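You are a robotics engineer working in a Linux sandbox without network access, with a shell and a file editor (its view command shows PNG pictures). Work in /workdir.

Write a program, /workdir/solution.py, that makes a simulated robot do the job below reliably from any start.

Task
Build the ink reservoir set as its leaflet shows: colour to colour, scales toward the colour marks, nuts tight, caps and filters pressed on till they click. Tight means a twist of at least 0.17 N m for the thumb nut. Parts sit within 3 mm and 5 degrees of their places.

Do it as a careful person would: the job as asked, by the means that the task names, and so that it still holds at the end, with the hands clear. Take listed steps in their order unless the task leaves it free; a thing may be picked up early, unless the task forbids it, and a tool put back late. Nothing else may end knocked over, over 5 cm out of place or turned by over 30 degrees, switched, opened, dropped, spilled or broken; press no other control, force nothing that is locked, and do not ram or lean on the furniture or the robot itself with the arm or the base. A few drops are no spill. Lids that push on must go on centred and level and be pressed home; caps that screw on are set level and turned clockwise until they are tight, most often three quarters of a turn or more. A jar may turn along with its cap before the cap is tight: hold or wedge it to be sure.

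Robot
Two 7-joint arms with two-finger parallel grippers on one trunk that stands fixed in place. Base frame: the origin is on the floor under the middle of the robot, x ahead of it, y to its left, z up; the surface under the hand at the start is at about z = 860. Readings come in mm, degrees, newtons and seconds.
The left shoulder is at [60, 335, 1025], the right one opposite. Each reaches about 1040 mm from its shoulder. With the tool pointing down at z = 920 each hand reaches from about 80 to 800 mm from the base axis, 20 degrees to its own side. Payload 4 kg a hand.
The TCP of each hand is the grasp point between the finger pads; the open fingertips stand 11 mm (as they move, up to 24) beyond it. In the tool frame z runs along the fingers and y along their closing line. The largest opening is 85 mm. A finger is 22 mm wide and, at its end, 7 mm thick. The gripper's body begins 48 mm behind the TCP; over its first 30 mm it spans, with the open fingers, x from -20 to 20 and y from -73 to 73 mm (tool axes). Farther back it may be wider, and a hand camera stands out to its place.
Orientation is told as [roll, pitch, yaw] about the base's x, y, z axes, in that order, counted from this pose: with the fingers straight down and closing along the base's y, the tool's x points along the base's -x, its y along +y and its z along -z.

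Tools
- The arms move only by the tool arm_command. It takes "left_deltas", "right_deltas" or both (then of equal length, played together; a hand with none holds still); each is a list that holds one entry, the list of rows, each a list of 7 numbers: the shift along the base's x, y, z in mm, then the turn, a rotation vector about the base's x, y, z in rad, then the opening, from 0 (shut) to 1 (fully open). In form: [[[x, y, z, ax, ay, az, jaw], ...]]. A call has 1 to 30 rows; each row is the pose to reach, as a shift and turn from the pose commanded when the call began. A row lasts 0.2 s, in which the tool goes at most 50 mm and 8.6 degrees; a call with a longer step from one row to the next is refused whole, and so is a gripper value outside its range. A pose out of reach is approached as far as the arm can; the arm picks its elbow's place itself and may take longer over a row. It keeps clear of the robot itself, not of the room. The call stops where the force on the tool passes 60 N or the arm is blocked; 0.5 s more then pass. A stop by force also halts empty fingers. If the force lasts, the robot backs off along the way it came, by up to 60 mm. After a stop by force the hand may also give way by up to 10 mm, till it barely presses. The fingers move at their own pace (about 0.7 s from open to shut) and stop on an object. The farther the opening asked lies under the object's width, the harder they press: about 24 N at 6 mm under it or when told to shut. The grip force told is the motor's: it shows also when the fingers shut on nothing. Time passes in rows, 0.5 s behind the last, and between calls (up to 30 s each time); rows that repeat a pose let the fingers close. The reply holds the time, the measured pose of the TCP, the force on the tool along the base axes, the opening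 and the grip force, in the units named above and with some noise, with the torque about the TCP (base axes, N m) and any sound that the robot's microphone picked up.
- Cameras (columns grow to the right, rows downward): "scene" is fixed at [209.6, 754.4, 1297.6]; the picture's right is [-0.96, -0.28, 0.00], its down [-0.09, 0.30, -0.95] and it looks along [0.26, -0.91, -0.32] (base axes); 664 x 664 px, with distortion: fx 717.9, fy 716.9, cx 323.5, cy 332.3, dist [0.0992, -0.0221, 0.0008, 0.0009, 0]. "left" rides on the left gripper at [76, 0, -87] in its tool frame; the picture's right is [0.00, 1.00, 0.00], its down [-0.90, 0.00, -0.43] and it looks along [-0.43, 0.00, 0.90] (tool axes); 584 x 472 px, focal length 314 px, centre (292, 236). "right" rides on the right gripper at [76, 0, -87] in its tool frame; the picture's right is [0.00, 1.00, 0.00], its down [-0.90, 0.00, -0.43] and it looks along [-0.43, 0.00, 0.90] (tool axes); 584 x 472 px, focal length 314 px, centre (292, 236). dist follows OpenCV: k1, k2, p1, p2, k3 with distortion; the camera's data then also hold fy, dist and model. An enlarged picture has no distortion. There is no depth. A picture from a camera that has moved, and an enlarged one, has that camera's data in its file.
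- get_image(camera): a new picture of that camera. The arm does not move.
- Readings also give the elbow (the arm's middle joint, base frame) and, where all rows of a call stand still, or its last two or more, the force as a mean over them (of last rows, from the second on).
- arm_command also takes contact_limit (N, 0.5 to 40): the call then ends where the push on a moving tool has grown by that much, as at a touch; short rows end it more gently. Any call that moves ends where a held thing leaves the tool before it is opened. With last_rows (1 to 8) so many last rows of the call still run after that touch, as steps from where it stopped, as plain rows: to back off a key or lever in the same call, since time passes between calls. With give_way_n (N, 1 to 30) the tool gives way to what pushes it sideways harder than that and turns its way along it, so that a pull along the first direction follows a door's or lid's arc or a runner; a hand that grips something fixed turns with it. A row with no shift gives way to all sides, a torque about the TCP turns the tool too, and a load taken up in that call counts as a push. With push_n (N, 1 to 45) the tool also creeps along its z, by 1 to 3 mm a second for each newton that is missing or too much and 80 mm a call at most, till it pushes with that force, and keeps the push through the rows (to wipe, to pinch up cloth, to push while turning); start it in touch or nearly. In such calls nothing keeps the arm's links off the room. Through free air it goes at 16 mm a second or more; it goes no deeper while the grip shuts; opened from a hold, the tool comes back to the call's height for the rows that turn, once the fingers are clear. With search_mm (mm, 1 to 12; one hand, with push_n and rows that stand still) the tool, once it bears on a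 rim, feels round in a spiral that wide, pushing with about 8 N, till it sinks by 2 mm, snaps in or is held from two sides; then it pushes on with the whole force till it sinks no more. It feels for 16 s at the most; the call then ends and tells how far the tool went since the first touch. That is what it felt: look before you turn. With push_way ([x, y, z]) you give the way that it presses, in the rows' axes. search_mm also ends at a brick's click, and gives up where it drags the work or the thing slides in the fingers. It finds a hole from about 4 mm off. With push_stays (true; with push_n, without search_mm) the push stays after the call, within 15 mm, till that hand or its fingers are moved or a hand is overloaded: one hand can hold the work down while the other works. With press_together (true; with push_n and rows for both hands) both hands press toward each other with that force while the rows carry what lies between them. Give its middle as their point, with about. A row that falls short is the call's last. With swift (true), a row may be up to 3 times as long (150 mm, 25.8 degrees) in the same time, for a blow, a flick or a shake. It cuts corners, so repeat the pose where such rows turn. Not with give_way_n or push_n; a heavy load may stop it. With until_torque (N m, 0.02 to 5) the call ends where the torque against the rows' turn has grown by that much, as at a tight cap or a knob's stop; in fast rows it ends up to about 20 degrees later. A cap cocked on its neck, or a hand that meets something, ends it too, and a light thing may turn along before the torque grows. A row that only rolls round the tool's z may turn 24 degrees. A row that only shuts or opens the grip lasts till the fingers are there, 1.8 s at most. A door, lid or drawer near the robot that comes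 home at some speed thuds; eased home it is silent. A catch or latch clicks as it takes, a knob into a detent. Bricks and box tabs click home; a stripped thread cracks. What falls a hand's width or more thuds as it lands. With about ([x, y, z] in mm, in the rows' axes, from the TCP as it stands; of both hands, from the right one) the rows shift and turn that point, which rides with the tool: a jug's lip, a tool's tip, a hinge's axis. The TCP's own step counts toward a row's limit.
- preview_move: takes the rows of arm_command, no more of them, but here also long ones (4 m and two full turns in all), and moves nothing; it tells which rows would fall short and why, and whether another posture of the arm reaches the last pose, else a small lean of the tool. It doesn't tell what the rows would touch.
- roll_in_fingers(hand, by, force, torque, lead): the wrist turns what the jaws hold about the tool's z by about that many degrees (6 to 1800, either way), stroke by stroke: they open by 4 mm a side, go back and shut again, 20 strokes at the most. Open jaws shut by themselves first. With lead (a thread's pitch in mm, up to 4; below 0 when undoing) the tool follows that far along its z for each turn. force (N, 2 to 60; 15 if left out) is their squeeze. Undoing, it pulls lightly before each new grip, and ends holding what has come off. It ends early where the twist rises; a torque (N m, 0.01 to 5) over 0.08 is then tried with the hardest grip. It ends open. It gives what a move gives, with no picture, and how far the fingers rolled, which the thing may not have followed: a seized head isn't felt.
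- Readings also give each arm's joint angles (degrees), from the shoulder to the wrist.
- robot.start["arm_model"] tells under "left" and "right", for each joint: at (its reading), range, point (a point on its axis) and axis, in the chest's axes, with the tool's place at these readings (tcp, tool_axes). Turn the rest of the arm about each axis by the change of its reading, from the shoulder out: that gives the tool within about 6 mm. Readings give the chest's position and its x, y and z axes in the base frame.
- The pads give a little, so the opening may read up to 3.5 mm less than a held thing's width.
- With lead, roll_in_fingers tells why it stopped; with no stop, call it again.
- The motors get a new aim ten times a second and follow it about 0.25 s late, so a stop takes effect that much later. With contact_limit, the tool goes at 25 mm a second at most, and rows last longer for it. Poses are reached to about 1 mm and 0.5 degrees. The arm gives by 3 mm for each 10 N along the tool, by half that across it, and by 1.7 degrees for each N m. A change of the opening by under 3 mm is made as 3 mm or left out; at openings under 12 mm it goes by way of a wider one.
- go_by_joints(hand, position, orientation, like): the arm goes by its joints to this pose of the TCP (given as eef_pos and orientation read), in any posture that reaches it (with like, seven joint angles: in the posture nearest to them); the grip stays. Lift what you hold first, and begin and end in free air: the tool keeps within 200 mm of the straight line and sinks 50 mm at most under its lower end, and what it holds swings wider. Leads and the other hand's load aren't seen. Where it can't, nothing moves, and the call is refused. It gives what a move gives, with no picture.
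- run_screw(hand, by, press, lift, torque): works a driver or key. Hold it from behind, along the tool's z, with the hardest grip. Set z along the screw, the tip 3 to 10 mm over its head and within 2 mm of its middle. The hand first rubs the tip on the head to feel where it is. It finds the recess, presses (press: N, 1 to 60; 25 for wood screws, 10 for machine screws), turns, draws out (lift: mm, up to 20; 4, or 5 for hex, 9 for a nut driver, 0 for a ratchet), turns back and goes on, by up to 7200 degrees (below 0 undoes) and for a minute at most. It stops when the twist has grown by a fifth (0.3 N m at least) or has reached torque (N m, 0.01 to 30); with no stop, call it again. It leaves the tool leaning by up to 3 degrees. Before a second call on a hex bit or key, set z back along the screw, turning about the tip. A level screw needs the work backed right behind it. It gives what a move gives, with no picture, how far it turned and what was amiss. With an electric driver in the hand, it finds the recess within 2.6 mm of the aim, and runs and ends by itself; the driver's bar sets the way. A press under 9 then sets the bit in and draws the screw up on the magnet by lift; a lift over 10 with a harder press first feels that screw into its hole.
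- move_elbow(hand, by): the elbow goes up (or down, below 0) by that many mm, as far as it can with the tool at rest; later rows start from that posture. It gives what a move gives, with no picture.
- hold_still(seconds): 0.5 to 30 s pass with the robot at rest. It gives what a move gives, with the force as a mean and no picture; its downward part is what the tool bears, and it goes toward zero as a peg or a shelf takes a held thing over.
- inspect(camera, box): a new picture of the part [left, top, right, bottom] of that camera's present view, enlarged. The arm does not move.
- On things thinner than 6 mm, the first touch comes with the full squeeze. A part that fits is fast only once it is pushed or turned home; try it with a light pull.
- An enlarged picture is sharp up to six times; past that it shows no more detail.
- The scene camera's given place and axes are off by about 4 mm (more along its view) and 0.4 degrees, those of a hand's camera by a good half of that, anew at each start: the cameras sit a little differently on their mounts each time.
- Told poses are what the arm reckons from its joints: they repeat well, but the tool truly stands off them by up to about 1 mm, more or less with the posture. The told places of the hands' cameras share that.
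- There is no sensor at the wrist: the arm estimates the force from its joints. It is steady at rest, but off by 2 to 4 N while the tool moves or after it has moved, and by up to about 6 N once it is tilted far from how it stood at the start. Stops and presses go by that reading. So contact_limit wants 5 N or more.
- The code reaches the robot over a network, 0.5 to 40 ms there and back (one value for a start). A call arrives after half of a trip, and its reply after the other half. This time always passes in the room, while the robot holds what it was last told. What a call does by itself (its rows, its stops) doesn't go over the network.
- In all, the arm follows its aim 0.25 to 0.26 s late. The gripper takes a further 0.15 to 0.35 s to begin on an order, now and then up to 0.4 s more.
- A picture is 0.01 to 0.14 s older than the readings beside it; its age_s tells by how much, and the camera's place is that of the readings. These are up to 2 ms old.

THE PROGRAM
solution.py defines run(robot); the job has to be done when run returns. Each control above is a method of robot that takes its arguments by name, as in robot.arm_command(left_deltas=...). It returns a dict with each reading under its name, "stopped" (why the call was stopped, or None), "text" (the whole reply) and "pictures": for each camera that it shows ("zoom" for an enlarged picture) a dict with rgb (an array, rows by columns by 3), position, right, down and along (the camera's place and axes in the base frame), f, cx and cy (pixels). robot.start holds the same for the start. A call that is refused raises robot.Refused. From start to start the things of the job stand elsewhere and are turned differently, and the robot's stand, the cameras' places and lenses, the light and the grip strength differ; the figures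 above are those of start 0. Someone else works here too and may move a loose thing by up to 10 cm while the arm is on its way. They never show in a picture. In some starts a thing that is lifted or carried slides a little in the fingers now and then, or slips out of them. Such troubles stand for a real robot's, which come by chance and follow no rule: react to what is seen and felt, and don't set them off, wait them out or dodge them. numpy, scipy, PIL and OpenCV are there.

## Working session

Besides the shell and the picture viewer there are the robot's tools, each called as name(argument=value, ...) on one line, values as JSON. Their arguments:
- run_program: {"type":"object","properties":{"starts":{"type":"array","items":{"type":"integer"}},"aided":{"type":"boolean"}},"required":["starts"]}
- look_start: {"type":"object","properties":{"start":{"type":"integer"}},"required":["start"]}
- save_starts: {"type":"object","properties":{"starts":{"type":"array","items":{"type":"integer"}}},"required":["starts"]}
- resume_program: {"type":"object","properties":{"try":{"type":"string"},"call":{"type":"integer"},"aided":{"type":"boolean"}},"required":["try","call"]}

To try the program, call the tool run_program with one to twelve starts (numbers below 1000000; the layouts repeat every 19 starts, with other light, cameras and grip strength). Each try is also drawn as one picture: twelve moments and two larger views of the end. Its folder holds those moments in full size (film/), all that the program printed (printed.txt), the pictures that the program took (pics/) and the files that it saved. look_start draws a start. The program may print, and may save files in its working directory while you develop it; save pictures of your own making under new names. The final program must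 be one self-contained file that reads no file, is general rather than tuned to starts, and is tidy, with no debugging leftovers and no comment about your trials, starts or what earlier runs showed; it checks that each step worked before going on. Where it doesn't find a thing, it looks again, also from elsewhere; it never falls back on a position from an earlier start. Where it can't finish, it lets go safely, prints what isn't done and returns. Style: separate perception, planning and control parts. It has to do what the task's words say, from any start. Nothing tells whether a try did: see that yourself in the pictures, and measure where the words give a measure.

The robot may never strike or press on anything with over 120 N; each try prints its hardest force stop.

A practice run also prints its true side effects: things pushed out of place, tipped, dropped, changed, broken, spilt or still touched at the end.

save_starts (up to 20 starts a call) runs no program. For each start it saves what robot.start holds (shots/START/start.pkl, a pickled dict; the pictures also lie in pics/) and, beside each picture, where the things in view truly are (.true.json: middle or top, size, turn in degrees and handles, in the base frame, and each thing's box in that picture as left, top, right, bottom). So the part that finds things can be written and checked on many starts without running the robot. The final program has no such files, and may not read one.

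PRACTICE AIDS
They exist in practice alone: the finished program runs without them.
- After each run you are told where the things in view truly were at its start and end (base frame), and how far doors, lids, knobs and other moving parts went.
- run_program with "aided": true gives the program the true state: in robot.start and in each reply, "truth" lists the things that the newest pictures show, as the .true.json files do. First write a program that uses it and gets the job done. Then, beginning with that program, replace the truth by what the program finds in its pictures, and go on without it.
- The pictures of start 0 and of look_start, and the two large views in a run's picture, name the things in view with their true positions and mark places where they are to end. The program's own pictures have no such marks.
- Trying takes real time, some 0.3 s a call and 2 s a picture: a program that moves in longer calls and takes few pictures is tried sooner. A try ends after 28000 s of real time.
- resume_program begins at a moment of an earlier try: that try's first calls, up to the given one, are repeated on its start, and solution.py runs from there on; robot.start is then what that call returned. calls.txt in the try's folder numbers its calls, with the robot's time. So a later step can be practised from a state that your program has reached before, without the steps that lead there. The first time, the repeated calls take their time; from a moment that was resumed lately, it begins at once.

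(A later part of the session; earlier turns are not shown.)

```bash
cd /workdir; wc -l src/*.py; cat src/00_head.py src/10_geometry.py src/20_kit.py src/25_world.py
```

```text
    14 src/00_head.py
   220 src/10_geometry.py
   176 src/20_kit.py
    76 src/25_world.py
   163 src/30_vision.py
   339 src/35_finding.py
   368 src/40_planning.py
   152 src/50_control.py
   205 src/60_bench.py
   386 src/70_job.py
  2099 total
"""Builds the ink reservoir set: seals, reservoirs, strap bar, nuts, caps, filters."""

from collections import Counter, namedtuple
from dataclasses import dataclass
from functools import lru_cache
from itertools import islice, product

import cv2
import numpy as np
from numpy.lib.stride_tricks import sliding_window_view
from scipy.ndimage import binary_fill_holes
from scipy.optimize import least_squares, linear_sum_assignment
from scipy.spatial.transform import Rotation

# ======================================================================================
# Geometry (millimetres and degrees; a pose is a 4 x 4 matrix)
# ======================================================================================

UP = np.array([0.0, 0.0, 1.0])


def frame(place=(0, 0, 0), yaw=0.0, roll=0.0, pitch=0.0):
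    pose = np.eye(4)
    if yaw or roll or pitch:
        pose[:3, :3] = Rotation.from_euler("ZXY", [yaw, roll, pitch], degrees=True).as_matrix()
    pose[:3, 3] = place
    return pose


def nudge(step):
    """The pose of a shift (first three numbers) and a rotation vector in degrees."""
    pose = np.eye(4)
    pose[:3, :3] = Rotation.from_rotvec(step[3:], degrees=True).as_matrix()
    pose[:3, 3] = step[:3]
    return pose


def inverse(pose):
    return np.linalg.inv(pose)


def moved(pose, points):
    return np.asarray(points, float) @ pose[:3, :3].T + pose[:3, 3]


def shifted(pose, shift):
    return frame(shift) @ pose


def unit(vectors):
    return vectors / np.maximum(np.linalg.norm(vectors, axis=-1, keepdims=True), 1e-9)


def angle_between(a, b):
    return np.degrees(np.arccos(np.clip(np.dot(unit(a), unit(b)), -1, 1)))


def wrapped(degrees):
    return (degrees + 180) % 360 - 180


def heading(vector):
    return np.degrees(np.arctan2(vector[1], vector[0]))


def lean(pose):
    return angle_between(pose[:3, 2], UP)


def steps(length, spacing, ends=False):
    """Evenly spread values between -1 and 1, about `spacing` apart on a line of that length."""
    count = max(int(round(length / spacing)), 1)
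    return np.linspace(-1, 1, count + 1) if ends else (np.arange(count) + 0.5) * 2 / count - 1


def ramp(value, low, high):
    return np.clip((value - low) / (high - low), 0, 1)


Solid = namedtuple("Solid", "pose half round paint")


def box(x, y, z, paint=None):
    span = np.array([x, y, z], float)
    return Solid(frame(span.mean(1)), np.ptp(span, axis=1) / 2, False, paint)


def cylinder(diameter, z, paint=None, at=(0, 0)):
    half = np.array([diameter / 2, diameter / 2, (z[1] - z[0]) / 2])
    return Solid(frame([*at, (z[0] + z[1]) / 2]), half, True, paint)


def disc(diameter, z, paint=None, at=(0, 0)):
    """A hole or a patch on a face."""
    return cylinder(diameter, (z - 0.05, z + 0.05), paint, at)


class Shape:
    """A union of boxes and cylinders."""

    def __init__(self, poses, half, is_round, paints):
        self.poses, self.half, self.round, self.paints = poses, half, is_round, paints

    @classmethod
    def of(cls, solids):
        return cls(np.array([s.pose for s in solids]).reshape(-1, 4, 4),
                   np.array([s.half for s in solids]).reshape(-1, 3),
                   np.array([s.round for s in solids], bool), np.array([s.paint for s in solids], object))

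    def __iter__(self):
        return map(Solid, self.poses, self.half, self.round, self.paints)

    def __add__(self, other):
        return Shape(np.concatenate([self.poses, other.poses]), np.concatenate([self.half, other.half]),
                     np.concatenate([self.round, other.round]), np.concatenate([self.paints, other.paints]))

    def __getitem__(self, keep):
        return Shape(self.poses[keep], self.half[keep], self.round[keep], self.paints[keep])

    def at(self, pose):
        return Shape(pose @ self.poses, self.half, self.round, self.paints)

    def near(self, points, reach):
        """The solids that come within `reach` of any of the points."""
        return self[self._distances(np.reshape(points, (-1, 3))).min(1) < reach]

    def _local(self, points):
        return (points[None] - self.poses[:, None, :3, 3]) @ self.poses[:, :3, :3]

    def _distances(self, points):
        local = self._local(points)
        x, y, z = np.moveaxis(np.abs(local) - self.half[:, None], -1, 0)
        is_round = self.round[:, None]
        radial = np.hypot(local[..., 0], local[..., 1]) - self.half[:, :1]
        x, y = np.where(is_round, radial, x), np.where(is_round, -1e3, y)
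        outside = np.sqrt(np.maximum(x, 0) ** 2 + np.maximum(y, 0) ** 2 + np.maximum(z, 0) ** 2)
        return outside + np.minimum(np.maximum(np.maximum(x, y), z), 0)

    def distance(self, points):
        """Signed distance of each point from the shape."""
        return self._distances(points).min(0, initial=1e3)

    def hides(self, points, eye, grow=0.0):
        """For each point, whether the shape stands between it and the eye."""
        half = np.maximum(self.half + grow, 0.01)[:, None]
        start = self._local(points) / half
        way = self._local(eye[None]) / half - start
        way = np.where(np.abs(way) < 1e-9, 1e-9, way)
        enter = (-np.sign(way) - start) / way
        leave = (np.sign(way) - start) / way
        a = way[..., 0] ** 2 + way[..., 1] ** 2
        b = (start[..., 0] * way[..., 0] + start[..., 1] * way[..., 1]) / a
        square = b ** 2 - (start[..., 0] ** 2 + start[..., 1] ** 2 - 1) / a
        root = np.sign(square) * np.sqrt(np.abs(square))
        is_round = self.round[:, None]
        first = np.where(is_round, -b - root, np.maximum(enter[..., 0], enter[..., 1]))
        last = np.where(is_round, -b + root, np.minimum(leave[..., 0], leave[..., 1]))
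        first, last = np.maximum(first, enter[..., 2]), np.minimum(last, leave[..., 2])
        return ((first < last) & (last > 0) & (first < 1)).any(0)

    def outline(self, eye, spacing):
        """Points on the edges and silhouettes that face the eye, and their directions."""
        points, tangents = [], []
        for solid, seen_from in zip(self, self._local(eye[None])[:, 0]):
            edges = _cylinder_edges if solid.round else _box_edges
            for where, way in edges(solid.half, seen_from / solid.half, spacing):
                points.append(moved(solid.pose, where * solid.half))
                tangents.append((np.broadcast_to(way, where.shape) * solid.half) @ solid.pose[:3, :3].T)
        return np.concatenate(points), unit(np.concatenate(tangents))

    def skin(self, spacing, ends=False):
        """Points all over the faces, their outward normals and their paints."""
        points, normals, paints = [], [], []
        for solid in self:
            for where, out in (_cylinder_faces if solid.round else _box_faces)(solid.half, spacing, ends):
                points.append(moved(solid.pose, where * solid.half))
                normals.append(np.broadcast_to(out, where.shape) @ solid.pose[:3, :3].T)
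                paints += [solid.paint] * len(where)
        return np.concatenate(points), np.concatenate(normals), np.array(paints, object)

    def corners(self):
        """For each solid, points whose hull is the solid."""
        cube = np.array(list(product((-1, 1), repeat=3)))
        drum = np.concatenate([_circle(16, -1), _circle(16, 1)])
        return [moved(s.pose, (drum if s.round else cube) * s.half) for s in self]


NOTHING = Shape.of([])


def _circle(count, z):
    angles = np.arange(count) * 2 * np.pi / count
    return np.stack([np.cos(angles), np.sin(angles), np.full(count, float(z))], 1)


def _box_edges(half, eye, spacing):
    for along in range(3):
        a, b = (along + 1) % 3, (along + 2) % 3
        for side_a, side_b in product((-1, 1), repeat=2):
            if side_a * eye[a] > 1 or side_b * eye[b] > 1:
                run = steps(2 * half[along], spacing)
                where = np.empty((len(run), 3))
                where[:, along], where[:, a], where[:, b] = run, side_a, side_b
                yield where, np.eye(3)[along]


def _cylinder_edges(half, eye, spacing):
    thin = half[2] < 0.1
    for end in (np.sign(eye[2]),) if thin else (-1, 1):
        rim = _circle(max(int(2 * np.pi * half[0] / spacing), 12), end)
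        rim = rim[(end * eye[2] > 1) | (rim[:, :2] @ eye[:2] > 1)]
        yield rim, np.cross(UP, rim)
    if not thin and np.hypot(*eye[:2]) > 1:
        for side in (-1, 1):
            angle = np.arctan2(eye[1], eye[0]) + side * np.arccos(1 / np.hypot(*eye[:2]))
            run = steps(2 * half[2], spacing / max(np.hypot(*unit(eye * half)[:2]), 0.05))
            yield np.outer(run, UP) + [np.cos(angle), np.sin(angle), 0], UP


def _box_faces(half, spacing, ends):
    for axis, side in product(range(3), (-1, 1)):
        runs = [[side] if i == axis else steps(2 * half[i], spacing, ends) for i in range(3)]
        yield np.stack(np.meshgrid(*runs), -1).reshape(-1, 3), side * np.eye(3)[axis]


def _cylinder_faces(half, spacing, ends):
    for end in (-1, 1):
        for radius in (steps(half[0], spacing) + 1) / 2:
            count = max(int(2 * np.pi * radius * half[0] / spacing), 3)
            yield _circle(count, end) * [radius, radius, 1], end * UP
    if half[2] > 0.1:
        for z in steps(2 * half[2], spacing, ends):
            ring = _circle(max(int(2 * np.pi * half[0] / spacing), 6), z)
            yield ring, ring * [1, 1, 0]
# ======================================================================================
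# The set's parts and the robot's hand
# ======================================================================================

INKS = ("black", "blue", "pink", "yellow")

# The carrier's frame lies on the floor of its bays, in their middle, with the colour marks
# toward -x. A part's frame lies in the middle of its foot, with z up.
BAYS = (75.0, 25.0, -25.0, -75.0)
POSTS = ((4.0, 116.0), (4.0, -116.0))
SHOULDER, BAR_TOP, STUD_TIP = 72.0, 80.0, 92.0
THREAD, PITCH = 6.0, 1.0
NECK, VENT = (-16.5, 0.0), (20.0, 0.0)
CAP_SEAT, FILTER_SEAT = 72.0, 81.0
TRAY_FLOOR, TABLE_TOP = -5.0, -11.0
TRAY_X, TRAY_Y = (-183.0, 67.0), (-310.0, 310.0)
BAR_RESTS_X, BAR_RESTS_TOP = -143.0, 3.0
TABLE_HEIGHT = 860.0


@lru_cache(None)
def carrier_shape():
    solids = [box((-40, 40), (-129.6, 129.6), (TRAY_FLOOR, 0), "black")]
    for y in BAYS:
        solids.append(cylinder(8, (0, 8), None, (0, y)))
        for side in (-1, 1):
            solids.append(box(side * np.array([29.1, 31.3]), (y - 23.3, y + 23.3), (0, 15.7), "black"))
            solids.append(box((-29.1, 29.1), y + side * np.array([21.1, 23.3]), (0, 15.7), "black"))
    for post in POSTS:
        solids += [cylinder(13.8, (0, SHOULDER), None, post), cylinder(6, (SHOULDER, STUD_TIP - 0.6), None, post)]
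    return Shape.of(solids)


@lru_cache(None)
def fixture_shape():
    """The tray's rim, the bar's rests and the carrier's stops, in the carrier's frame."""
    rim = (TABLE_TOP, TABLE_TOP + 10)
    solids = []
    for side, x, y in zip((-1, 1), TRAY_X, TRAY_Y):
        solids += [box((x, x - 4 * side), TRAY_Y, rim), box(TRAY_X, (y, y - 4 * side), rim),
                   box(BAR_RESTS_X + np.array([-15, 15]), side * np.array([66, 74]), (TRAY_FLOOR, BAR_RESTS_TOP)),
                   box((-45, 45), side * np.array([130.5, 135]), (TRAY_FLOOR, 2))]
        solids += [box((x, x * 1.11), side * np.array([116, 131]), (TRAY_FLOOR, 2)) for x in (-40.5, 40.5)]
    return Shape.of(solids)


@lru_cache(None)
def ground_shape():
    return Shape.of([box((-400, 400), (-900, 900), (TABLE_TOP - 100, TABLE_TOP)),
                     box(TRAY_X, TRAY_Y, (TABLE_TOP - 50, TRAY_FLOOR))])


@lru_cache(None)
def keep_out_shape():
    """Room left to the leaflets behind the tray and to whatever lies beside it."""
    beside = [box((-260, 200), side * np.array([350, 700]), (TABLE_TOP, TABLE_TOP + 50)) for side in (-1, 1)]
    return Shape.of(beside + [box((143, 400), (-900, 900), (45, 100)), box((160, 400), (-900, 900), (45, 380))])


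def build_seal(paint):
    return [cylinder(18, (0, 9.9), paint), disc(8.9, 9.9), disc(8.9, 0)]


def build_reservoir(paint):
    return [box((-27.6, 27.6), (-19.6, 19.6), (0.4, 71.4), paint), box((-27.9, -27.6), (-15.7, 15.7), (19.5, 68)),
            cylinder(16.3, (71.4, 79.6), paint, NECK), disc(13.2, 79.6, "black", NECK),
            cylinder(10, (71.4, 81), paint, VENT), cylinder(6.2, (81, 87.5), "pale", VENT)]


def build_bar(paint):
    holes = [disc(7.8, z, None, (0, y)) for _, y in POSTS for z in (0, 8)]
    return [box((-7.9, 7.9), (-125.5, 125.5), (0, 8), paint)] + holes


def build_nut(paint):
    return [cylinder(24.6, (0, 13.9), paint), disc(6.4, 13.9), disc(6.4, 0)]


def build_cap(paint):
    return [cylinder(20.9, (0, 13.8), paint), disc(16.5, 0)]


def build_filter(paint):
    return [cylinder(17.8, (11.2, 19.3), paint), cylinder(12.4, (0, 11.2), paint),
            disc(13.2, 19.9, "pale"), disc(6, 0)]


@dataclass(frozen=True)
class Kind:
    """A kind of part: its build, how the fingers take it and how it goes home."""
    name: str
    build: object
    size: tuple
    band: tuple             # the stretch of its axis that the pads may hold
    covers: tuple           # how much of that stretch they may cover, best first
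    entry: float            # how far above its seat it first meets its counterpart
    push: float             # newtons that take it home
    round: bool = True
    reversible: bool = False
    clicks: bool = False
    squeeze: float = 0.0    # the opening asked of the fingers that hold it
    crisp: float = 1.0      # the share of its edges that show well


SEAL = Kind("port seal", build_seal, (18, 18, 10), (0, 10), (7.8, 6.8, 5.8, 4.8), 16, 12, reversible=True, squeeze=15.0)
RESERVOIR = Kind("reservoir", build_reservoir, (56, 40, 72), (0, 72), (36, 28, 20), 16, 10, False, crisp=0.78)
BAR = Kind("strap bar", build_bar, (16, 252, 8), (0, 8), (6.5, 5, 3.5), 20, 10, False, reversible=True)
NUT = Kind("thumb nut", build_nut, (24, 24, 14), (0, 14), (11, 9, 7.5, 6), 6, 6, reversible=True, crisp=0.85)
CAP = Kind("filler cap", build_cap, (21, 21, 14), (0, 14), (10.5, 9, 7.5, 6), 8, 17, clicks=True)
FILTER = Kind("vent filter", build_filter, (18, 18, 20), (11, 20), (12, 9, 7, 5.5), 7, 17, clicks=True)


@lru_cache(None)
def part_shape(kind, paint):
    return Shape.of(kind.build(paint))


@dataclass(eq=False)
class Part:
    kind: Kind
    paint: str
    pose: object = None     # None while it is held or not found
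    grip: object = None     # how it is held
    slot: object = None     # where it has been fitted
    fast: bool = False      # pressed or screwed home
    looks: tuple = ()       # the latest pictures of it where it lies now

    @property
    def shape(self):
        return part_shape(self.kind, self.paint)

    @property
    def middle(self):
        return moved(self.pose, UP * self.kind.size[2] / 2)

    @property
    def fitted(self):
        return self.slot is not None

    def forget(self):
        self.pose, self.grip, self.slot, self.fast, self.looks = None, None, None, False, ()

    def __str__(self):
        return f"{self.paint} {self.kind.name}" if self.paint in INKS else self.kind.name


FIRM_PUSH = 30.0
TIGHT_TWIST = 0.22
STROKE_OPENING = 38
FULL_OPENING = 85.0
CAMERA_MOUNT = np.array([[0, -0.9026, -0.4305, 76], [1, 0, 0, 0], [0, -0.4305, 0.9026, -87], [0, 0, 0, 1]])
CAMERA_FOCAL, CAMERA_SIZE = 314.0, np.array([584, 472])


def fingertip(opening):
    """How far the fingertips stand beyond the tool's centre point."""
    return float(np.interp(opening, [21, 30, 42, 56, 70, 85], [24.3, 23.7, 22.3, 20.2, 16.4, 11]))


@lru_cache(None)
def finger_shape(opening):
    """The fingers in the tool's frame, for a whole number of millimetres of opening."""
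    tip, solids = fingertip(opening), []
    for side in (-1, 1):
        for half_width, outward, z in ((11, (0, 7), (tip - 38, tip)), (7.5, (7, 13.5), (tip - 38, tip - 5)),
                                       (14, (3, 22), (tip - 50, tip - 34)), (20, (0, 33), (-64, tip - 44))):
            solids.append(box((-half_width, half_width), side * (opening / 2 + np.array(outward)), z))
    return Shape.of(solids)


@lru_cache(None)
def wrist_shape():
    return Shape.of([box((-20, 20), (-73, 73), (-100, -52)), cylinder(78, (-150, -84)), cylinder(94, (-360, -140)),
                     box((66, 102), (-14, 14), (-118, -82)), box((30, 80), (-8, 8), (-135, -100)),
                     box((-54, -30), (-20, 20), (-123, -82)), box((30, 84), (-48, 48), (-172, -133))])

# ======================================================================================
# What is known of the bench
# ======================================================================================

Scenery = namedtuple("Scenery", "things ground blanket low_blanket")


class World:
    def __init__(self, carrier):
        self.tray = self.carrier = carrier
        self.bays = {}
        self.parts = ([Part(SEAL, "orange") for _ in BAYS] + [Part(BAR, "pale")] + [Part(NUT, "brass") for _ in POSTS]
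                      + [Part(kind, ink) for kind in (RESERVOIR, CAP, FILTER) for ink in INKS])

    def of_kind(self, kind):
        return [part for part in self.parts if part.kind is kind]

    def reservoir(self, ink):
        return next(part for part in self.of_kind(RESERVOIR) if part.paint == ink)

    def missing(self):
        return [part for part in self.parts if part.pose is None and not part.grip]

    def loose(self):
        return [part for part in self.parts if part.pose is not None and not part.fitted]

    def move_carrier(self, pose):
        for part in self.parts:
            if part.fitted:
                part.pose = pose @ inverse(self.carrier) @ part.pose
        self.carrier = pose

    def things(self, without=()):
        shapes = [part.shape.at(part.pose) for part in self.parts if part.pose is not None and part not in without]
        shape = sum(shapes, fixture_shape().at(self.tray) + (NOTHING if "carrier" in without else
                                                             carrier_shape().at(self.carrier)))
        return shape[shape.half[:, 2] > 0.1]

    def scenery(self, without=()):
        """What the hands must keep clear of; the blankets cover things that may stand unseen."""
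        high, low = (Shape.of([box((-300, 200), (-420, 420), (TABLE_TOP, top))]).at(self.tray) for top in (95, 6))
        return Scenery(self.things(without) + keep_out_shape().at(self.tray), ground_shape().at(self.tray), high, low)

    def levels(self):
        """The heights at which a loose part can lie."""
        tops = [TRAY_FLOOR, TABLE_TOP, 0.0, BAR_RESTS_TOP]
        if any(part.fitted for part in self.of_kind(RESERVOIR)):
            tops += [SHOULDER, BAR_TOP]
        return self.carrier[2, 3] + np.array(tops)

    def bears(self, part, pose):
        """Whether the part could rest so: borne all round its middle, and not sunk in anything."""
        shape = part.shape.at(pose)
        points, normals, _ = shape[shape.half[:, 2] > 0.1].skin(4)
        gaps = (self.things(without=[part]) + ground_shape().at(self.tray)).distance(points)
        borne = points[(normals[:, 2] < -0.5) & (gaps < 2)] - shape.poses[0, :3, 3]
        return gaps.min() > -3 and len(borne) > 0 and (borne @ _circle(8, 0).T).max(0).min() > -1

    def seat(self, kind, slot):
        """Where such a part belongs: in the bay, on the post or on the reservoir that `slot` names."""
        if kind in (CAP, FILTER):
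            place = (*NECK, CAP_SEAT) if kind is CAP else (*VENT, FILTER_SEAT)
            return self.reservoir(slot).pose @ frame(place)
        if kind is BAR:
            return self.carrier @ frame((POSTS[0][0], 0, SHOULDER))
        if kind is NUT:
            return self.carrier @ frame((*POSTS[slot], BAR_TOP + THREAD))
        return self.carrier @ frame((0, self.bays[slot], 0))

    def spare_spots(self):
        """Places on the table in front of the tray where a part can be put down, roomiest first."""
        spots = [self.tray @ frame((x, y, TABLE_TOP)) for x in (-250, -300) for y in (0, 90, -90, 180, -180)]
        room = self.things().distance(np.array([spot[:3, 3] for spot in spots]))
        order = np.argsort([-min(r, 65) + abs(spot[1, 3]) / 40 for r, spot in zip(room, spots)])
        return [spots[i] for i in order[:2]]
```

```bash
cd /workdir; cat src/30_vision.py
```

```text
# ======================================================================================
# Perception: pictures, and shapes fitted to them
# ======================================================================================

class View:
    """A picture with its camera (x to the right, y down, z along the view) and what may hide things in it."""

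    def __init__(self, image, camera, focal, centre, hand=NOTHING, others=NOTHING):
        self.image, self.camera, self.focal, self.centre = image, camera, focal, np.asarray(centre, float)
        self.hand, self.others = hand, others
        self.eye = camera[:3, 3]
        self.size = np.array(image.shape[1::-1])

    def among(self, others):
        return View(self.image, self.camera, self.focal, self.centre, self.hand, others)

    def local(self, points):
        return (np.asarray(points, float) - self.eye) @ self.camera[:3, :3]

    def project(self, points):
        local = self.local(points)
        return local[..., :2] / np.maximum(local[..., 2:], 1.0) * self.focal + self.centre

    def scale(self, points):
        """Pixels to the millimetre at these points."""
        return self.focal / np.maximum(self.local(points)[..., 2], 1.0)

    def contains(self, points, border=2):
        pixels = self.project(points)
        return ((pixels >= border) & (pixels < self.size - 1 - border)).all(-1)

    def on_level(self, pixel, z):
        """The point at height z that shows at this pixel."""
        ray = self.camera[:3, :3] @ [*((np.asarray(pixel) - self.centre) / self.focal), 1]
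        return self.eye + ray * (z - self.eye[2]) / min(ray[2], -0.05)

    def sample(self, pixels):
        flat = np.asarray(pixels, np.float32).reshape(len(pixels), -1, 2)
        values = cv2.remap(self.image, flat, None, cv2.INTER_LINEAR, borderMode=cv2.BORDER_REPLICATE)
        return values.reshape(*np.shape(pixels)[:-1], 3)

    def reduced(self, point, grain):
        """The same view with pixels no finer than `grain` millimetres at the point."""
        factor = min(1 / (grain * self.scale(point)), 1.0)
        image = cv2.resize(self.image, None, fx=factor, fy=factor, interpolation=cv2.INTER_AREA)
        centre = (self.centre + 0.5) * factor - 0.5
        return View(image, self.camera, self.focal * factor, centre, self.hand, self.others)

    def shows(self, points, shape=NOTHING):
        """Which of these points on the shape are hidden neither by itself nor by anything else."""
        start = points + 0.7 * unit(self.eye - points)
        seen = self.contains(points) & ~self.hand.hides(start, self.eye, 1.0)
        seen[seen] &= ~(shape + self.others).hides(start[seen], self.eye, -0.15)
        return seen

    def outline(self, shape, spacing):
        """The shape's visible edge points, their pixels and the edges' normals in the picture."""
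        points, tangents = shape.outline(self.eye, spacing)
        seen = self.shows(points, shape)
        points, tangents = points[seen], tangents[seen]
        pixels = self.project(points)
        return points, pixels, unit((self.project(points + tangents) - pixels)[:, ::-1] * [1, -1])

    def silhouette(self, shape, margin=0.0):
        mask = np.zeros(self.image.shape[:2], np.uint8)
        for corners in shape.corners():
            if self.local(corners)[:, 2].min() > 5:
                hull = cv2.convexHull(np.round(self.project(corners)).astype(np.int32))
                cv2.fillConvexPoly(mask, hull, 1)
                cv2.polylines(mask, [hull], True, 1, max(int(2 * margin * self.scale(corners.mean(0))), 1))
        return mask > 0


Matches = namedtuple("Matches", "view points targets normals weights misses")


def match_edges(view, shape, reach, spacing):
    """Pairs the shape's outline with the strongest picture edges within `reach` millimetres."""
    points, pixels, normals = view.outline(shape, spacing)
    if len(points) == 0:
        return Matches(view, points, pixels, normals, np.zeros(0), np.zeros(0))
    scale = view.scale(points)
    reach = max(reach * np.median(scale), 2.0)
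    offsets = np.arange(-np.ceil(reach) - 2, np.ceil(reach) + 2.5)
    line = pixels[:, None] + offsets[:, None] * normals[:, None]
    along = normals[:, None, ::-1] * [1, -1] * max(0.42 * np.median(scale), 0.6)
    profile = sum(view.sample(line + side * along) for side in range(-2, 3)) / 5
    slope = np.linalg.norm(profile[:, 2:] - profile[:, :-2], axis=-1)
    before, here, after = slope[:, :-2], slope[:, 1:-1], slope[:, 2:]
    contrast = here / (profile[:, 2:-2].mean(-1) + 40)
    strength = contrast ** 2 / (contrast ** 2 + 0.08 ** 2) * ((here >= before) & (here > after))
    best = np.argmax(strength * contrast ** 0.25 * np.exp(-(offsets[2:-2] / reach) ** 2), 1)
    at = np.arange(len(best)), best
    offset = offsets[2:-2][best] + np.clip(
        (after[at] - before[at]) / np.maximum(4 * here[at] - 2 * before[at] - 2 * after[at], 1e-6), -0.5, 0.5)
    return Matches(view, points, pixels + offset[:, None] * normals, normals, strength[at], offset / scale)


Fit = namedtuple("Fit", "pose support matches")


def edge_spacing(shape):
    return max(shape.half.max() / 25, 1.0)


def fit_shape(views, shape, pose, freedom, axes=None, pivot=None, reaches=(2, 1.4, 1, 0.7, 0.5, 0.5)):
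    """Moves the shape until its outline lies on the pictures' edges.

    `freedom` is how far it may be off: three shifts, and three turns about its point `pivot`, along
    `axes` (the base's if left out). The support is the share of the outline that found an edge.
    """
    axes = np.eye(3) if axes is None else axes
    pivot = shape.poses[0, :3, 3] if pivot is None else pivot
    freedom = np.asarray(freedom, float)
    spacing = edge_spacing(shape)
    total = np.zeros(6)
    for reach in reaches:
        placed, centre = shape.at(pose), moved(pose, pivot)
        found = [match_edges(view, placed, reach, spacing) for view in views]
        slopes, misses, weights = [], [], []
        for match in found:
            view = match.view
            rays = (match.targets - view.centre) / view.focal
            across = np.c_[match.normals, -(match.normals * rays).sum(1)] @ view.camera[:3, :3].T
            slopes.append(np.c_[across @ axes, np.radians(np.cross(match.points - centre, across) @ axes)])
            misses.append(match.misses)
            weights.append(match.weights)
        slopes, misses, weights = np.concatenate(slopes) * freedom, np.concatenate(misses), np.concatenate(weights)
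        if len(misses) < 8:
            return Fit(pose, 0.0, found)
        step = np.zeros(6)
        for _ in range(4):
            trust = weights / (1 + ((misses - slopes @ step) / (0.4 * reach)) ** 2) / 0.4 ** 2
            step = np.linalg.solve(slopes.T * trust @ slopes + np.eye(6), slopes.T * trust @ misses - total)
        total += step
        step = (step * freedom).reshape(2, 3) @ axes.T
        pose = frame(centre) @ nudge(step.ravel()) @ frame(-centre) @ pose
    tolerance = 0.35 + 0.5 / np.mean([view.scale(centre) for view in views])
    return Fit(pose, float(np.mean(weights * np.exp(-(misses / tolerance) ** 2))), found)


def calibrate_mount(fits):
    """The camera's error on its mount, and the carrier's pose, from fits of the carrier in several views."""
    start = frame(np.median([fit.pose[:3, 3] for fit in fits], 0), heading(fits[0].pose[:3, 0]))
    on_table = abs(start[2, 3] + TABLE_TOP - TABLE_HEIGHT) < 8
    if on_table:
        start[2, 3] = TABLE_HEIGHT - TABLE_TOP
    spread = np.array([2.5, 2.5, 2.5, 0.3, 0.3, 0.3, 10, 10, 0.3 if on_table else 10, 0.01, 0.01, 3])

    def misses(guess):
        mount, pose = nudge(guess[:6] * spread[:6]), start @ nudge(guess[6:] * spread[6:])
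        parts = [guess]
        for fit in fits:
            for view, points, targets, normals, weights, _ in fit.matches:
                local = moved(inverse(view.camera @ mount) @ pose @ inverse(fit.pose), points)
                seen = view.local(points)
                error = (local[:, :2] - seen[:, :2] / seen[:, 2:] * local[:, 2:]) * normals
                parts.append(error.sum(1) * np.sqrt(weights / max(weights.sum(), 20)) / 0.15)
        return np.concatenate(parts)

    best = least_squares(misses, np.zeros(12)).x * spread
    return nudge(best[:6]), start @ nudge(best[6:])
```

```bash
cd /workdir; cat src/35_finding.py
```

```text
# ======================================================================================
# Perception: finding the carrier and the parts
# ======================================================================================

SURE, LIKELY = 0.55, 0.36
PAINT_GROUPS = (("orange",), ("yellow", "brass"), ("blue",), ("pink",), ("white",), ("black",))


def paint_maps(image):
    """For each paint, how well each pixel's colour suits it (0 to 1)."""
    hue, saturation, value = cv2.split(cv2.cvtColor(image / 255, cv2.COLOR_RGB2HSV))
    usual = np.median(value[::4, ::4])

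    def tinted(centre, width, least):
        return (ramp(np.abs(wrapped(hue - centre)), width + 8, width) * ramp(saturation, least - 0.16, least)
                * ramp(value, 0.06, 0.14))

    grey = ramp(saturation, 0.26, 0.14)
    white = grey * ramp(value / min(usual, 0.7), 0.8, 1.1)
    return {"orange": tinted(12, 9, 0.54), "pink": tinted(335, 15, 0.36), "blue": tinted(205, 16, 0.36),
            "yellow": tinted(53, 11, 0.52), "brass": np.maximum(tinted(42, 8, 0.6), 0.44 * ramp(value, 0.9, 0.98)),
            "black": np.maximum(grey * ramp(value, 0.65, 0.45), ramp(value, 0.22, 0.12)),
            "white": white, "pale": 0.45 * white + 0.55 * ramp(saturation, 0.34, 0.2)}


Sighting = namedtuple("Sighting", "score rank pose")
UNSEEN = Sighting(0.0, 0.0, None)


def best_of(*sightings):
    return max(sightings, key=lambda sighting: sighting.rank, default=UNSEEN)


class Look:
    """A view with a coarse copy of it, over which a shape's outline and paints can be slid."""

    DIRECTIONS = 8

    def __init__(self, view, point, grain):
        self.view, self.coarse, self.grain = view, view.reduced(point, grain), grain
        image = self.coarse.image
        light = 4 * image.mean(-1, keepdims=True) + 160
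        dx, dy = cv2.Sobel(image, -1, 1, 0) / light, cv2.Sobel(image, -1, 0, 1) / light
        angles = np.arange(self.DIRECTIONS) * np.pi / self.DIRECTIONS
        slopes = np.array([np.linalg.norm(dx * np.cos(a) + dy * np.sin(a), axis=-1) for a in angles])
        slopes = np.maximum(slopes - 0.7 * np.roll(slopes, self.DIRECTIONS // 2, 0), 0)
        self.paints = paint_maps(image)
        self.layers = np.array([*(slopes ** 2 / (slopes ** 2 + 0.12 ** 2)), *self.paints.values()], np.float32)
        self.padded, self.covered = {}, None

    def _slide(self, layers, pixels, span):
        if span not in self.padded:
            padded = np.pad(self.layers, ((0, 0), (span, span), (span, span)))
            self.padded[span] = sliding_window_view(padded, (2 * span + 1,) * 2, (1, 2))
        columns, rows = np.round(pixels).astype(int).T
        return self.padded[span][layers, rows, columns].mean(0)

    def agreement(self, shape, span=0):
        """How well the picture's colours suit the shape's paints, for each shift; None if it is hidden."""
        view = self.coarse
        points, normals, paints = shape.skin(max(shape.half.max() / 9, 2.0))
        facing = (normals * unit(view.eye - points)).sum(1) > 0.25
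        points, paints = (points + 0.03 * normals)[facing], paints[facing]
        seen = ~shape.hides(points, view.eye) & view.shows(points)
        total, weight = 0.0, 0.0
        for index, paint in enumerate(self.paints):
            chosen = seen & (paints == paint)
            if chosen.any():
                share = np.sqrt(chosen.sum())
                total += share * self._slide(self.DIRECTIONS + index, view.project(points[chosen]), span)
                weight += share
        return total / weight if seen.sum() > 0.15 * len(seen) and weight else None

    def scan(self, shape, pose, reach):
        """The best score within `reach` millimetres of the pose, and the pose moved there."""
        view, placed = self.coarse, shape.at(pose)
        anchor = placed.poses[0, :3, 3]
        span = int(reach / self.grain)
        points, pixels, normals = view.outline(placed, max(shape.half.max() / 14, 1.5))
        paint = self.agreement(placed, span)
        if len(points) < 15 or paint is None:
            return UNSEEN._replace(pose=pose)
        directions = np.round(np.arctan2(normals[:, 1], normals[:, 0]) / np.pi * self.DIRECTIONS).astype(int)
        scores = self._slide(directions % self.DIRECTIONS, pixels, span) * (0.3 + 0.7 * paint)
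        row, column = np.unravel_index(np.argmax(scores), scores.shape)
        found = view.on_level(view.project(anchor) + [column - span, row - span], anchor[2])
        return Sighting(scores[row, column], scores[row, column], shifted(pose, found - anchor))

    def overflow(self, shape):
        """How much of the shape's main paint shows just outside it, where nothing known could account for it."""
        view = self.coarse
        if self.covered is None:
            self.covered = view.silhouette(view.hand + view.others, 1.5)
        ring = view.silhouette(shape, 4.5) & ~view.silhouette(shape, 1.8)
        inside, paint = view.silhouette(shape) & ~self.covered, self.paints[shape.paints[0]]
        if shape.paints[0] == "black" and inside.any():
            light = view.image.max(-1) + 8
            paint = paint * ramp(light / np.percentile(light[inside], 30), 1.7, 1.3)
        return paint[ring & ~self.covered].sum() / max(ring.sum(), 1)

    def fit(self, shape, pose, freedom, crisp=1.0, **options):
        """Fits the shape and scores it by edges and colours; the rank also counts how much outline it explains."""
        fit = fit_shape([self.view], shape, pose, freedom, **options)
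        placed, count = shape.at(fit.pose), len(fit.matches[0].points)
        paint = self.agreement(placed)
        if paint is None or count < 25:
            return UNSEEN._replace(pose=pose)
        in_sight = count / len(shape.at(fit.pose).outline(self.view.eye, edge_spacing(shape))[0])
        shadows = {"black": 0.25, "pale": 1.0}.get(shape.paints[0], 0.0)
        score = (fit.support / crisp * (0.35 + 0.65 * min(paint.item() / 0.8, 1))
                 * ramp(in_sight, 0.05, 0.35) * ramp(self.overflow(placed) - shadows, 0.5, 0))
        return Sighting(score, score * count ** 0.4, fit.pose)


def blob_peaks(mask, least):
    """The middles of the mask's blobs with their inner radii (pixels), largest first."""
    mask = binary_fill_holes(cv2.morphologyEx(mask.astype(np.uint8), cv2.MORPH_CLOSE, np.ones((3, 3), np.uint8)))
    depth = cv2.distanceTransform(mask.astype(np.uint8), cv2.DIST_L2, 5)
    while True:
        _, radius, _, pixel = cv2.minMaxLoc(depth)
        if radius < least:
            return
        yield np.array(pixel, float), radius
        cv2.circle(depth, pixel, int(1.5 * radius + 9), 0, -1)


def find_carrier(view):
    """The carrier's pose in a picture of the bench, as a sighting."""
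    floor = TABLE_HEIGHT - TABLE_TOP
    look = Look(view, view.on_level(view.centre, floor), 1.3)
    dark = (look.paints["black"] > 0.4) & ~look.coarse.silhouette(view.hand, 3)
    seeds = [look.coarse.on_level(pixel, floor) for pixel, _ in blob_peaks(dark, 9)]
    seeds = [seed for seed in seeds if 350 < seed[0] < 800 and abs(seed[1]) < 350][:10]
    shape, best = carrier_shape(), UNSEEN
    scans = [look.scan(shape, frame(seed, yaw), 70) for seed in seeds for yaw in (0, -5, 5, -10, 10)]
    for rough in sorted(scans, key=lambda scan: -scan.rank)[:3]:
        closer = best_of(*(look.scan(shape, rough.pose @ frame((0, y, 0), yaw), 12)
                           for y in (0, -50, 50) for yaw in (0, -2, 2)))
        best = best_of(best, look.fit(shape, closer.pose, (3, 3, 3, 0, 0, 2), reaches=(3, 2, 2, 1.5)))
    return best


def refit_carrier(view, pose):
    """The carrier's fit in a view whose camera may be a few millimetres off."""
    look = Look(view, pose[:3, 3], 0.7)
    rough = best_of(*(look.scan(carrier_shape(), shifted(pose, UP * z), 9) for z in (0, -4, 4)))
    return fit_shape([view], carrier_shape(), rough.pose, (3, 3, 3, 0.4, 0.4, 1))


def grey_gains(fits):
    """The colour gains that make the carrier's plastic grey."""
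    points, normals, paints = carrier_shape().skin(6)
    points = points[(normals[:, 2] > 0.9) & (paints == "black")]
    colours = []
    for fit in fits:
        view, placed = fit.matches[0].view, moved(fit.pose, points)
        colours.append(view.sample(view.project(placed[view.shows(placed, carrier_shape().at(fit.pose))])))
    colours = np.concatenate(colours)
    tint = np.median(colours / colours.mean(1, keepdims=True), 0)
    return (tint[1] / tint).astype(np.float32)


def read_marks(view, carrier):
    """How well each bay's colour mark suits each ink."""
    paints, votes = paint_maps(view.image), np.zeros((len(BAYS), len(INKS)))
    for bay, y in enumerate(BAYS):
        points = moved(carrier, [(-31.6, y + run, z) for run in (-13, -11, -9, 9, 11, 13) for z in (6, 8, 10)])
        points = points[view.shows(points, carrier_shape().at(carrier))]
        if len(points) and -unit(view.eye - points[0]) @ carrier[:3, 0] > 0.25:
            columns, rows = np.round(view.project(points)).astype(int).T
            votes[bay] = [paints[ink][rows, columns].sum() / 18 for ink in INKS]
    return votes


def look_at(view, part, point, world):
    """A look for this part about the point, among the known things that may hide it."""
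    others = world.things(without=[part]).near([point, (point + view.eye) / 2], 110 + max(part.kind.size) / 2)
    return Look(view.among(others), point, 0.6 if part.kind.round else 1.2)


def resting_turns(kind, usual):
    """The usual ways a part lies, or the other ones."""
    if kind is BAR:
        return [frame(yaw=yaw) for yaw in (range(-8, 12, 4) if usual else range(-88, 92, 4))]
    if not kind.round:
        falls = [frame()] if usual else [frame(pitch=90) @ frame(yaw=spin) for spin in (0, 90, 180, 270)]
        return [frame(yaw=yaw) @ fall for yaw in range(0, 360, 12) for fall in falls]
    if usual:
        return [frame()] if kind.reversible else [frame(), frame(pitch=180)]
    return ([frame(yaw=yaw, pitch=20) for yaw in range(0, 360, 60)]
            + [frame(yaw=yaw, pitch=76 if kind is FILTER else 90) for yaw in range(0, 360, 20)])


def laid(part, turn, view, pixel, level):
    """The part turned so, resting on this level, with its middle showing at the pixel."""
    middle = moved(turn, UP * part.kind.size[2] / 2)
    foot = np.concatenate(part.shape.at(turn).corners())[:, 2].min()
    return shifted(turn, view.on_level(pixel, level + middle[2] - foot) - middle)


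def lies_square(part, pose):
    """Whether the part lies on one of its flat faces."""
    return np.abs(pose[2, 2 if part.kind.round else slice(3)]).max() > 0.9998


def refine(looks, part, pose, square, world):
    """Fits the part to all the looks at once; the first one has the last word on its place."""
    spin = 6 * (not part.kind.round or not lies_square(part, pose))
    freedom = (3, 3, 0, 0, 0, spin) if square else (3, 3, 2.5, 8, 8 * (part.kind is not BAR), spin)
    axes = pose[:3, :3] if part.kind is BAR and not square else None
    pose = fit_shape([look.view for look in looks], part.shape, pose, freedom, axes).pose
    each = [look.fit(part.shape, pose, (1, 1, 0, 0, 0, 0), part.kind.crisp, reaches=(1.2, 0.7, 0.5)) for look in looks]
    spread = max(np.linalg.norm(seen.pose[:3, 3] - each[0].pose[:3, 3]) for seen in each)
    score, rank = np.mean([seen[:2] for seen in each], 0) * np.exp(-(spread / 3.5) ** 2)
    if not world.bears(part, pose):
        score, rank = 0.85 * score, 0.8 * rank
    return Sighting(score, rank * (1 if square else 0.9), each[0].pose)


def locate(looks, part, pixel, reach, world, usual):
    """The best sighting of the part about this pixel of the first look."""
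    look, turns, scans = looks[0], resting_turns(part.kind, usual), []
    for level in world.levels():
        poses = [laid(part, turn, look.view, pixel, level) for turn in turns]
        if level < world.carrier[2, 3] - 1 or any(world.bears(part, shifted(poses[0], by)) for by in _circle(6, 0) * 7):
            scans += [look.scan(part.shape, pose, reach) for pose in poses]
    scans = sorted((scan for scan in scans if scan.score > 0.1), key=lambda scan: -scan.rank)[:12]
    flat = [lies_square(part, scan.pose) and world.bears(part, scan.pose) for scan in scans]
    chosen = [(scan, True) for scan, square in zip(scans, flat) if square][:3]
    chosen += [(scan, False) for scan, square in zip(scans, flat) if not square][:2 if usual else 4]
    return best_of(*(refine(looks, part, scan.pose, square, world) for scan, square in chosen))


def settled(looks, part, sighting, world):
    """The sighting, or a leaning one if that suits the looks clearly better; reversible parts come upright."""
    if sighting.score > 0.2 and lies_square(part, sighting.pose):
        leaning = refine(looks, part, sighting.pose, False, world)
        if angle_between(leaning.pose[:3, 2], sighting.pose[:3, 2]) > (10 if part.kind.round else 3):
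            sighting = best_of(sighting, leaning)
    if sighting.score and part.kind.reversible and lean(sighting.pose) > 90:
        return sighting._replace(pose=sighting.pose @ frame(UP * part.kind.size[2], pitch=180))
    return sighting


def track(looks, part, world):
    """The part's sighting at or near the place where it is thought to be."""
    rough = looks[0].scan(part.shape, part.pose, 4)
    best = refine(looks, part, rough.pose, lies_square(part, part.pose), world)
    for usual, enough in ((True, 0.8), (False, 0.7 if part.kind.round else SURE)):
        if best.score < enough:
            best = best_of(best, locate(looks, part, looks[0].view.project(part.middle), 12, world, usual))
    return settled(looks, part, best, world)


def see_seated(look, part):
    """The sighting of a part that should stand upright close to its noted pose."""
    rough = look.scan(part.shape, part.pose, 2)
    return look.fit(part.shape, rough.pose, (1, 1, 0.3, 0.1, 0.1, 0.5 * (not part.kind.round)), part.kind.crisp)


def is_exposed(view, part, world):
    """Whether most of the part's top shows in the view."""
    points = part.middle + _circle(8, 0) * min(part.kind.size[:2]) * 0.4 + UP * part.kind.size[2] / 2
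    return view.among(world.things(without=[part])).shows(points).mean() > 0.7


def looks_absent(look, part, world):
    """Whether the part's colours are not where it should show in a whole picture."""
    if not look.view.contains(part.middle, 25) or not is_exposed(look.view, part, world):
        return False
    look.coarse = look.coarse.among(world.things(without=[part]))
    paint = look.agreement(part.shape.at(part.pose), 2)
    return paint is not None and paint.max() < 0.25


def unexplained(look, world, paints, large, margin):
    """Points over blobs of these paints, on the tray or within `margin` of it, that no known thing accounts for."""
    view, floor = look.coarse, world.carrier[2, 3]
    mask = np.max([look.paints[paint] for paint in paints], 0) > 0.45
    fingers = view.silhouette(view.hand, 2)
    mask &= ~(view.silhouette(world.things(), 1.5) | fingers)
    room = cv2.distanceTransform(np.pad(~fingers, 1).astype(np.uint8), cv2.DIST_L2, 5)
    least, most = (11, 60) if large else (4.5, 15) if paints[0] in ("black", "white") else (1.6, 20)
    for pixel, radius in blob_peaks(mask, 1.9):
        point = view.on_level(pixel, floor + (35 if large else 4))
        x, y, _ = moved(inverse(world.tray), point)
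        if (TRAY_X[0] - margin - 30 < x < TRAY_X[1] + min(margin + 20, 110) and abs(y) < TRAY_Y[1] + margin
                and least < radius / view.scale(point) < most and np.linalg.norm(point - view.eye) < 430
                and room[int(pixel[1]), int(pixel[0])] > (38 if large else 12) * view.scale(point)):
            yield point


def pad_contact(part, held, width):
    """The middle of what lies between the pads, in the part's frame; None if nothing does."""
    points = part.shape.skin(min(part.kind.size) / 6, ends=True)[0]
    x, _, z = moved(held, points).T
    between = (np.abs(x) < 11) & (z < fingertip(width) - 0.5)
    return points[between].mean(0) if between.any() else None


def fit_held(view, part, tool, width, lifted):
    """The pose of the held part in the tool's frame, as a sighting.

    One picture hardly tells depth. So the part may have slid either downward or sideways but
    not both: by preference downward once it is lifted, and sideways before.
    """
    shape, start, closing = part.shape, tool @ part.grip.held, tool[:3, 1]
    if part.kind is SEAL:
        shape = Shape(shape.poses, shape.half * [1, min(width / SEAL.size[1], 1), 1], shape.round, shape.paints)
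    down = unit(closing * closing[2] - UP)
    pivot = pad_contact(part, part.grip.held, width)
    look = Look(view, start[:3, 3], 0.5 if part.kind.round else 1.0)

    def fit(pose, freedom, weight):
        found = look.fit(shape, pose, freedom, part.kind.crisp, pivot=pivot,
                         axes=np.transpose([np.cross(closing, down), closing, down]))
        held = inverse(tool) @ found.pose
        return Sighting(found.score, weight * found.rank, held) if pad_contact(part, held, width) is not None else UNSEEN

    def likeliest(slides, pitches, reach):
        centre = start[:3, 3] if pivot is None else moved(start, pivot)
        slips = [frame(centre + down * slide) @ nudge(np.r_[0, 0, 0, pitch * closing]) @ frame(-centre) @ start
                 for slide, pitch in product(slides, pitches)]
        return sorted(((look.scan(shape, slip, reach), slip) for slip in slips), key=lambda pair: -pair[0].rank)[:3]

    def search(slid, pitches, turns, weight):
        if slid:
            return [fit(slip, (0, 0.4, 2, *turns), weight) for _, slip in likeliest(range(-4, 15, 2), pitches, 1.5)]
        return [fit(scan.pose, (2, 0.6, 0, *turns), weight) for scan, _ in likeliest((0,), pitches, 7)]

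    shifts = (0, 0.4, 2) if lifted else (2, 0.6, 0)
    slight, loose = (0.3, 0 if part.kind.round else 3, 0), (8 if part.kind is SEAL else 0.3, 8, 0)
    best = fit(start, (*shifts, *slight), 1)
    if best.score < 0.75:
        best = best_of(best, fit(start, (*shifts, *loose), 0.85), *search(lifted, (0,), slight, 0.95))
    if best.score < 0.55:
        pitches = (0, -10, 10, -20, 20, -32, 32)
        best = best_of(best, *search(True, pitches, loose, 0.8), *search(False, pitches, loose, 0.8))
    return best
```

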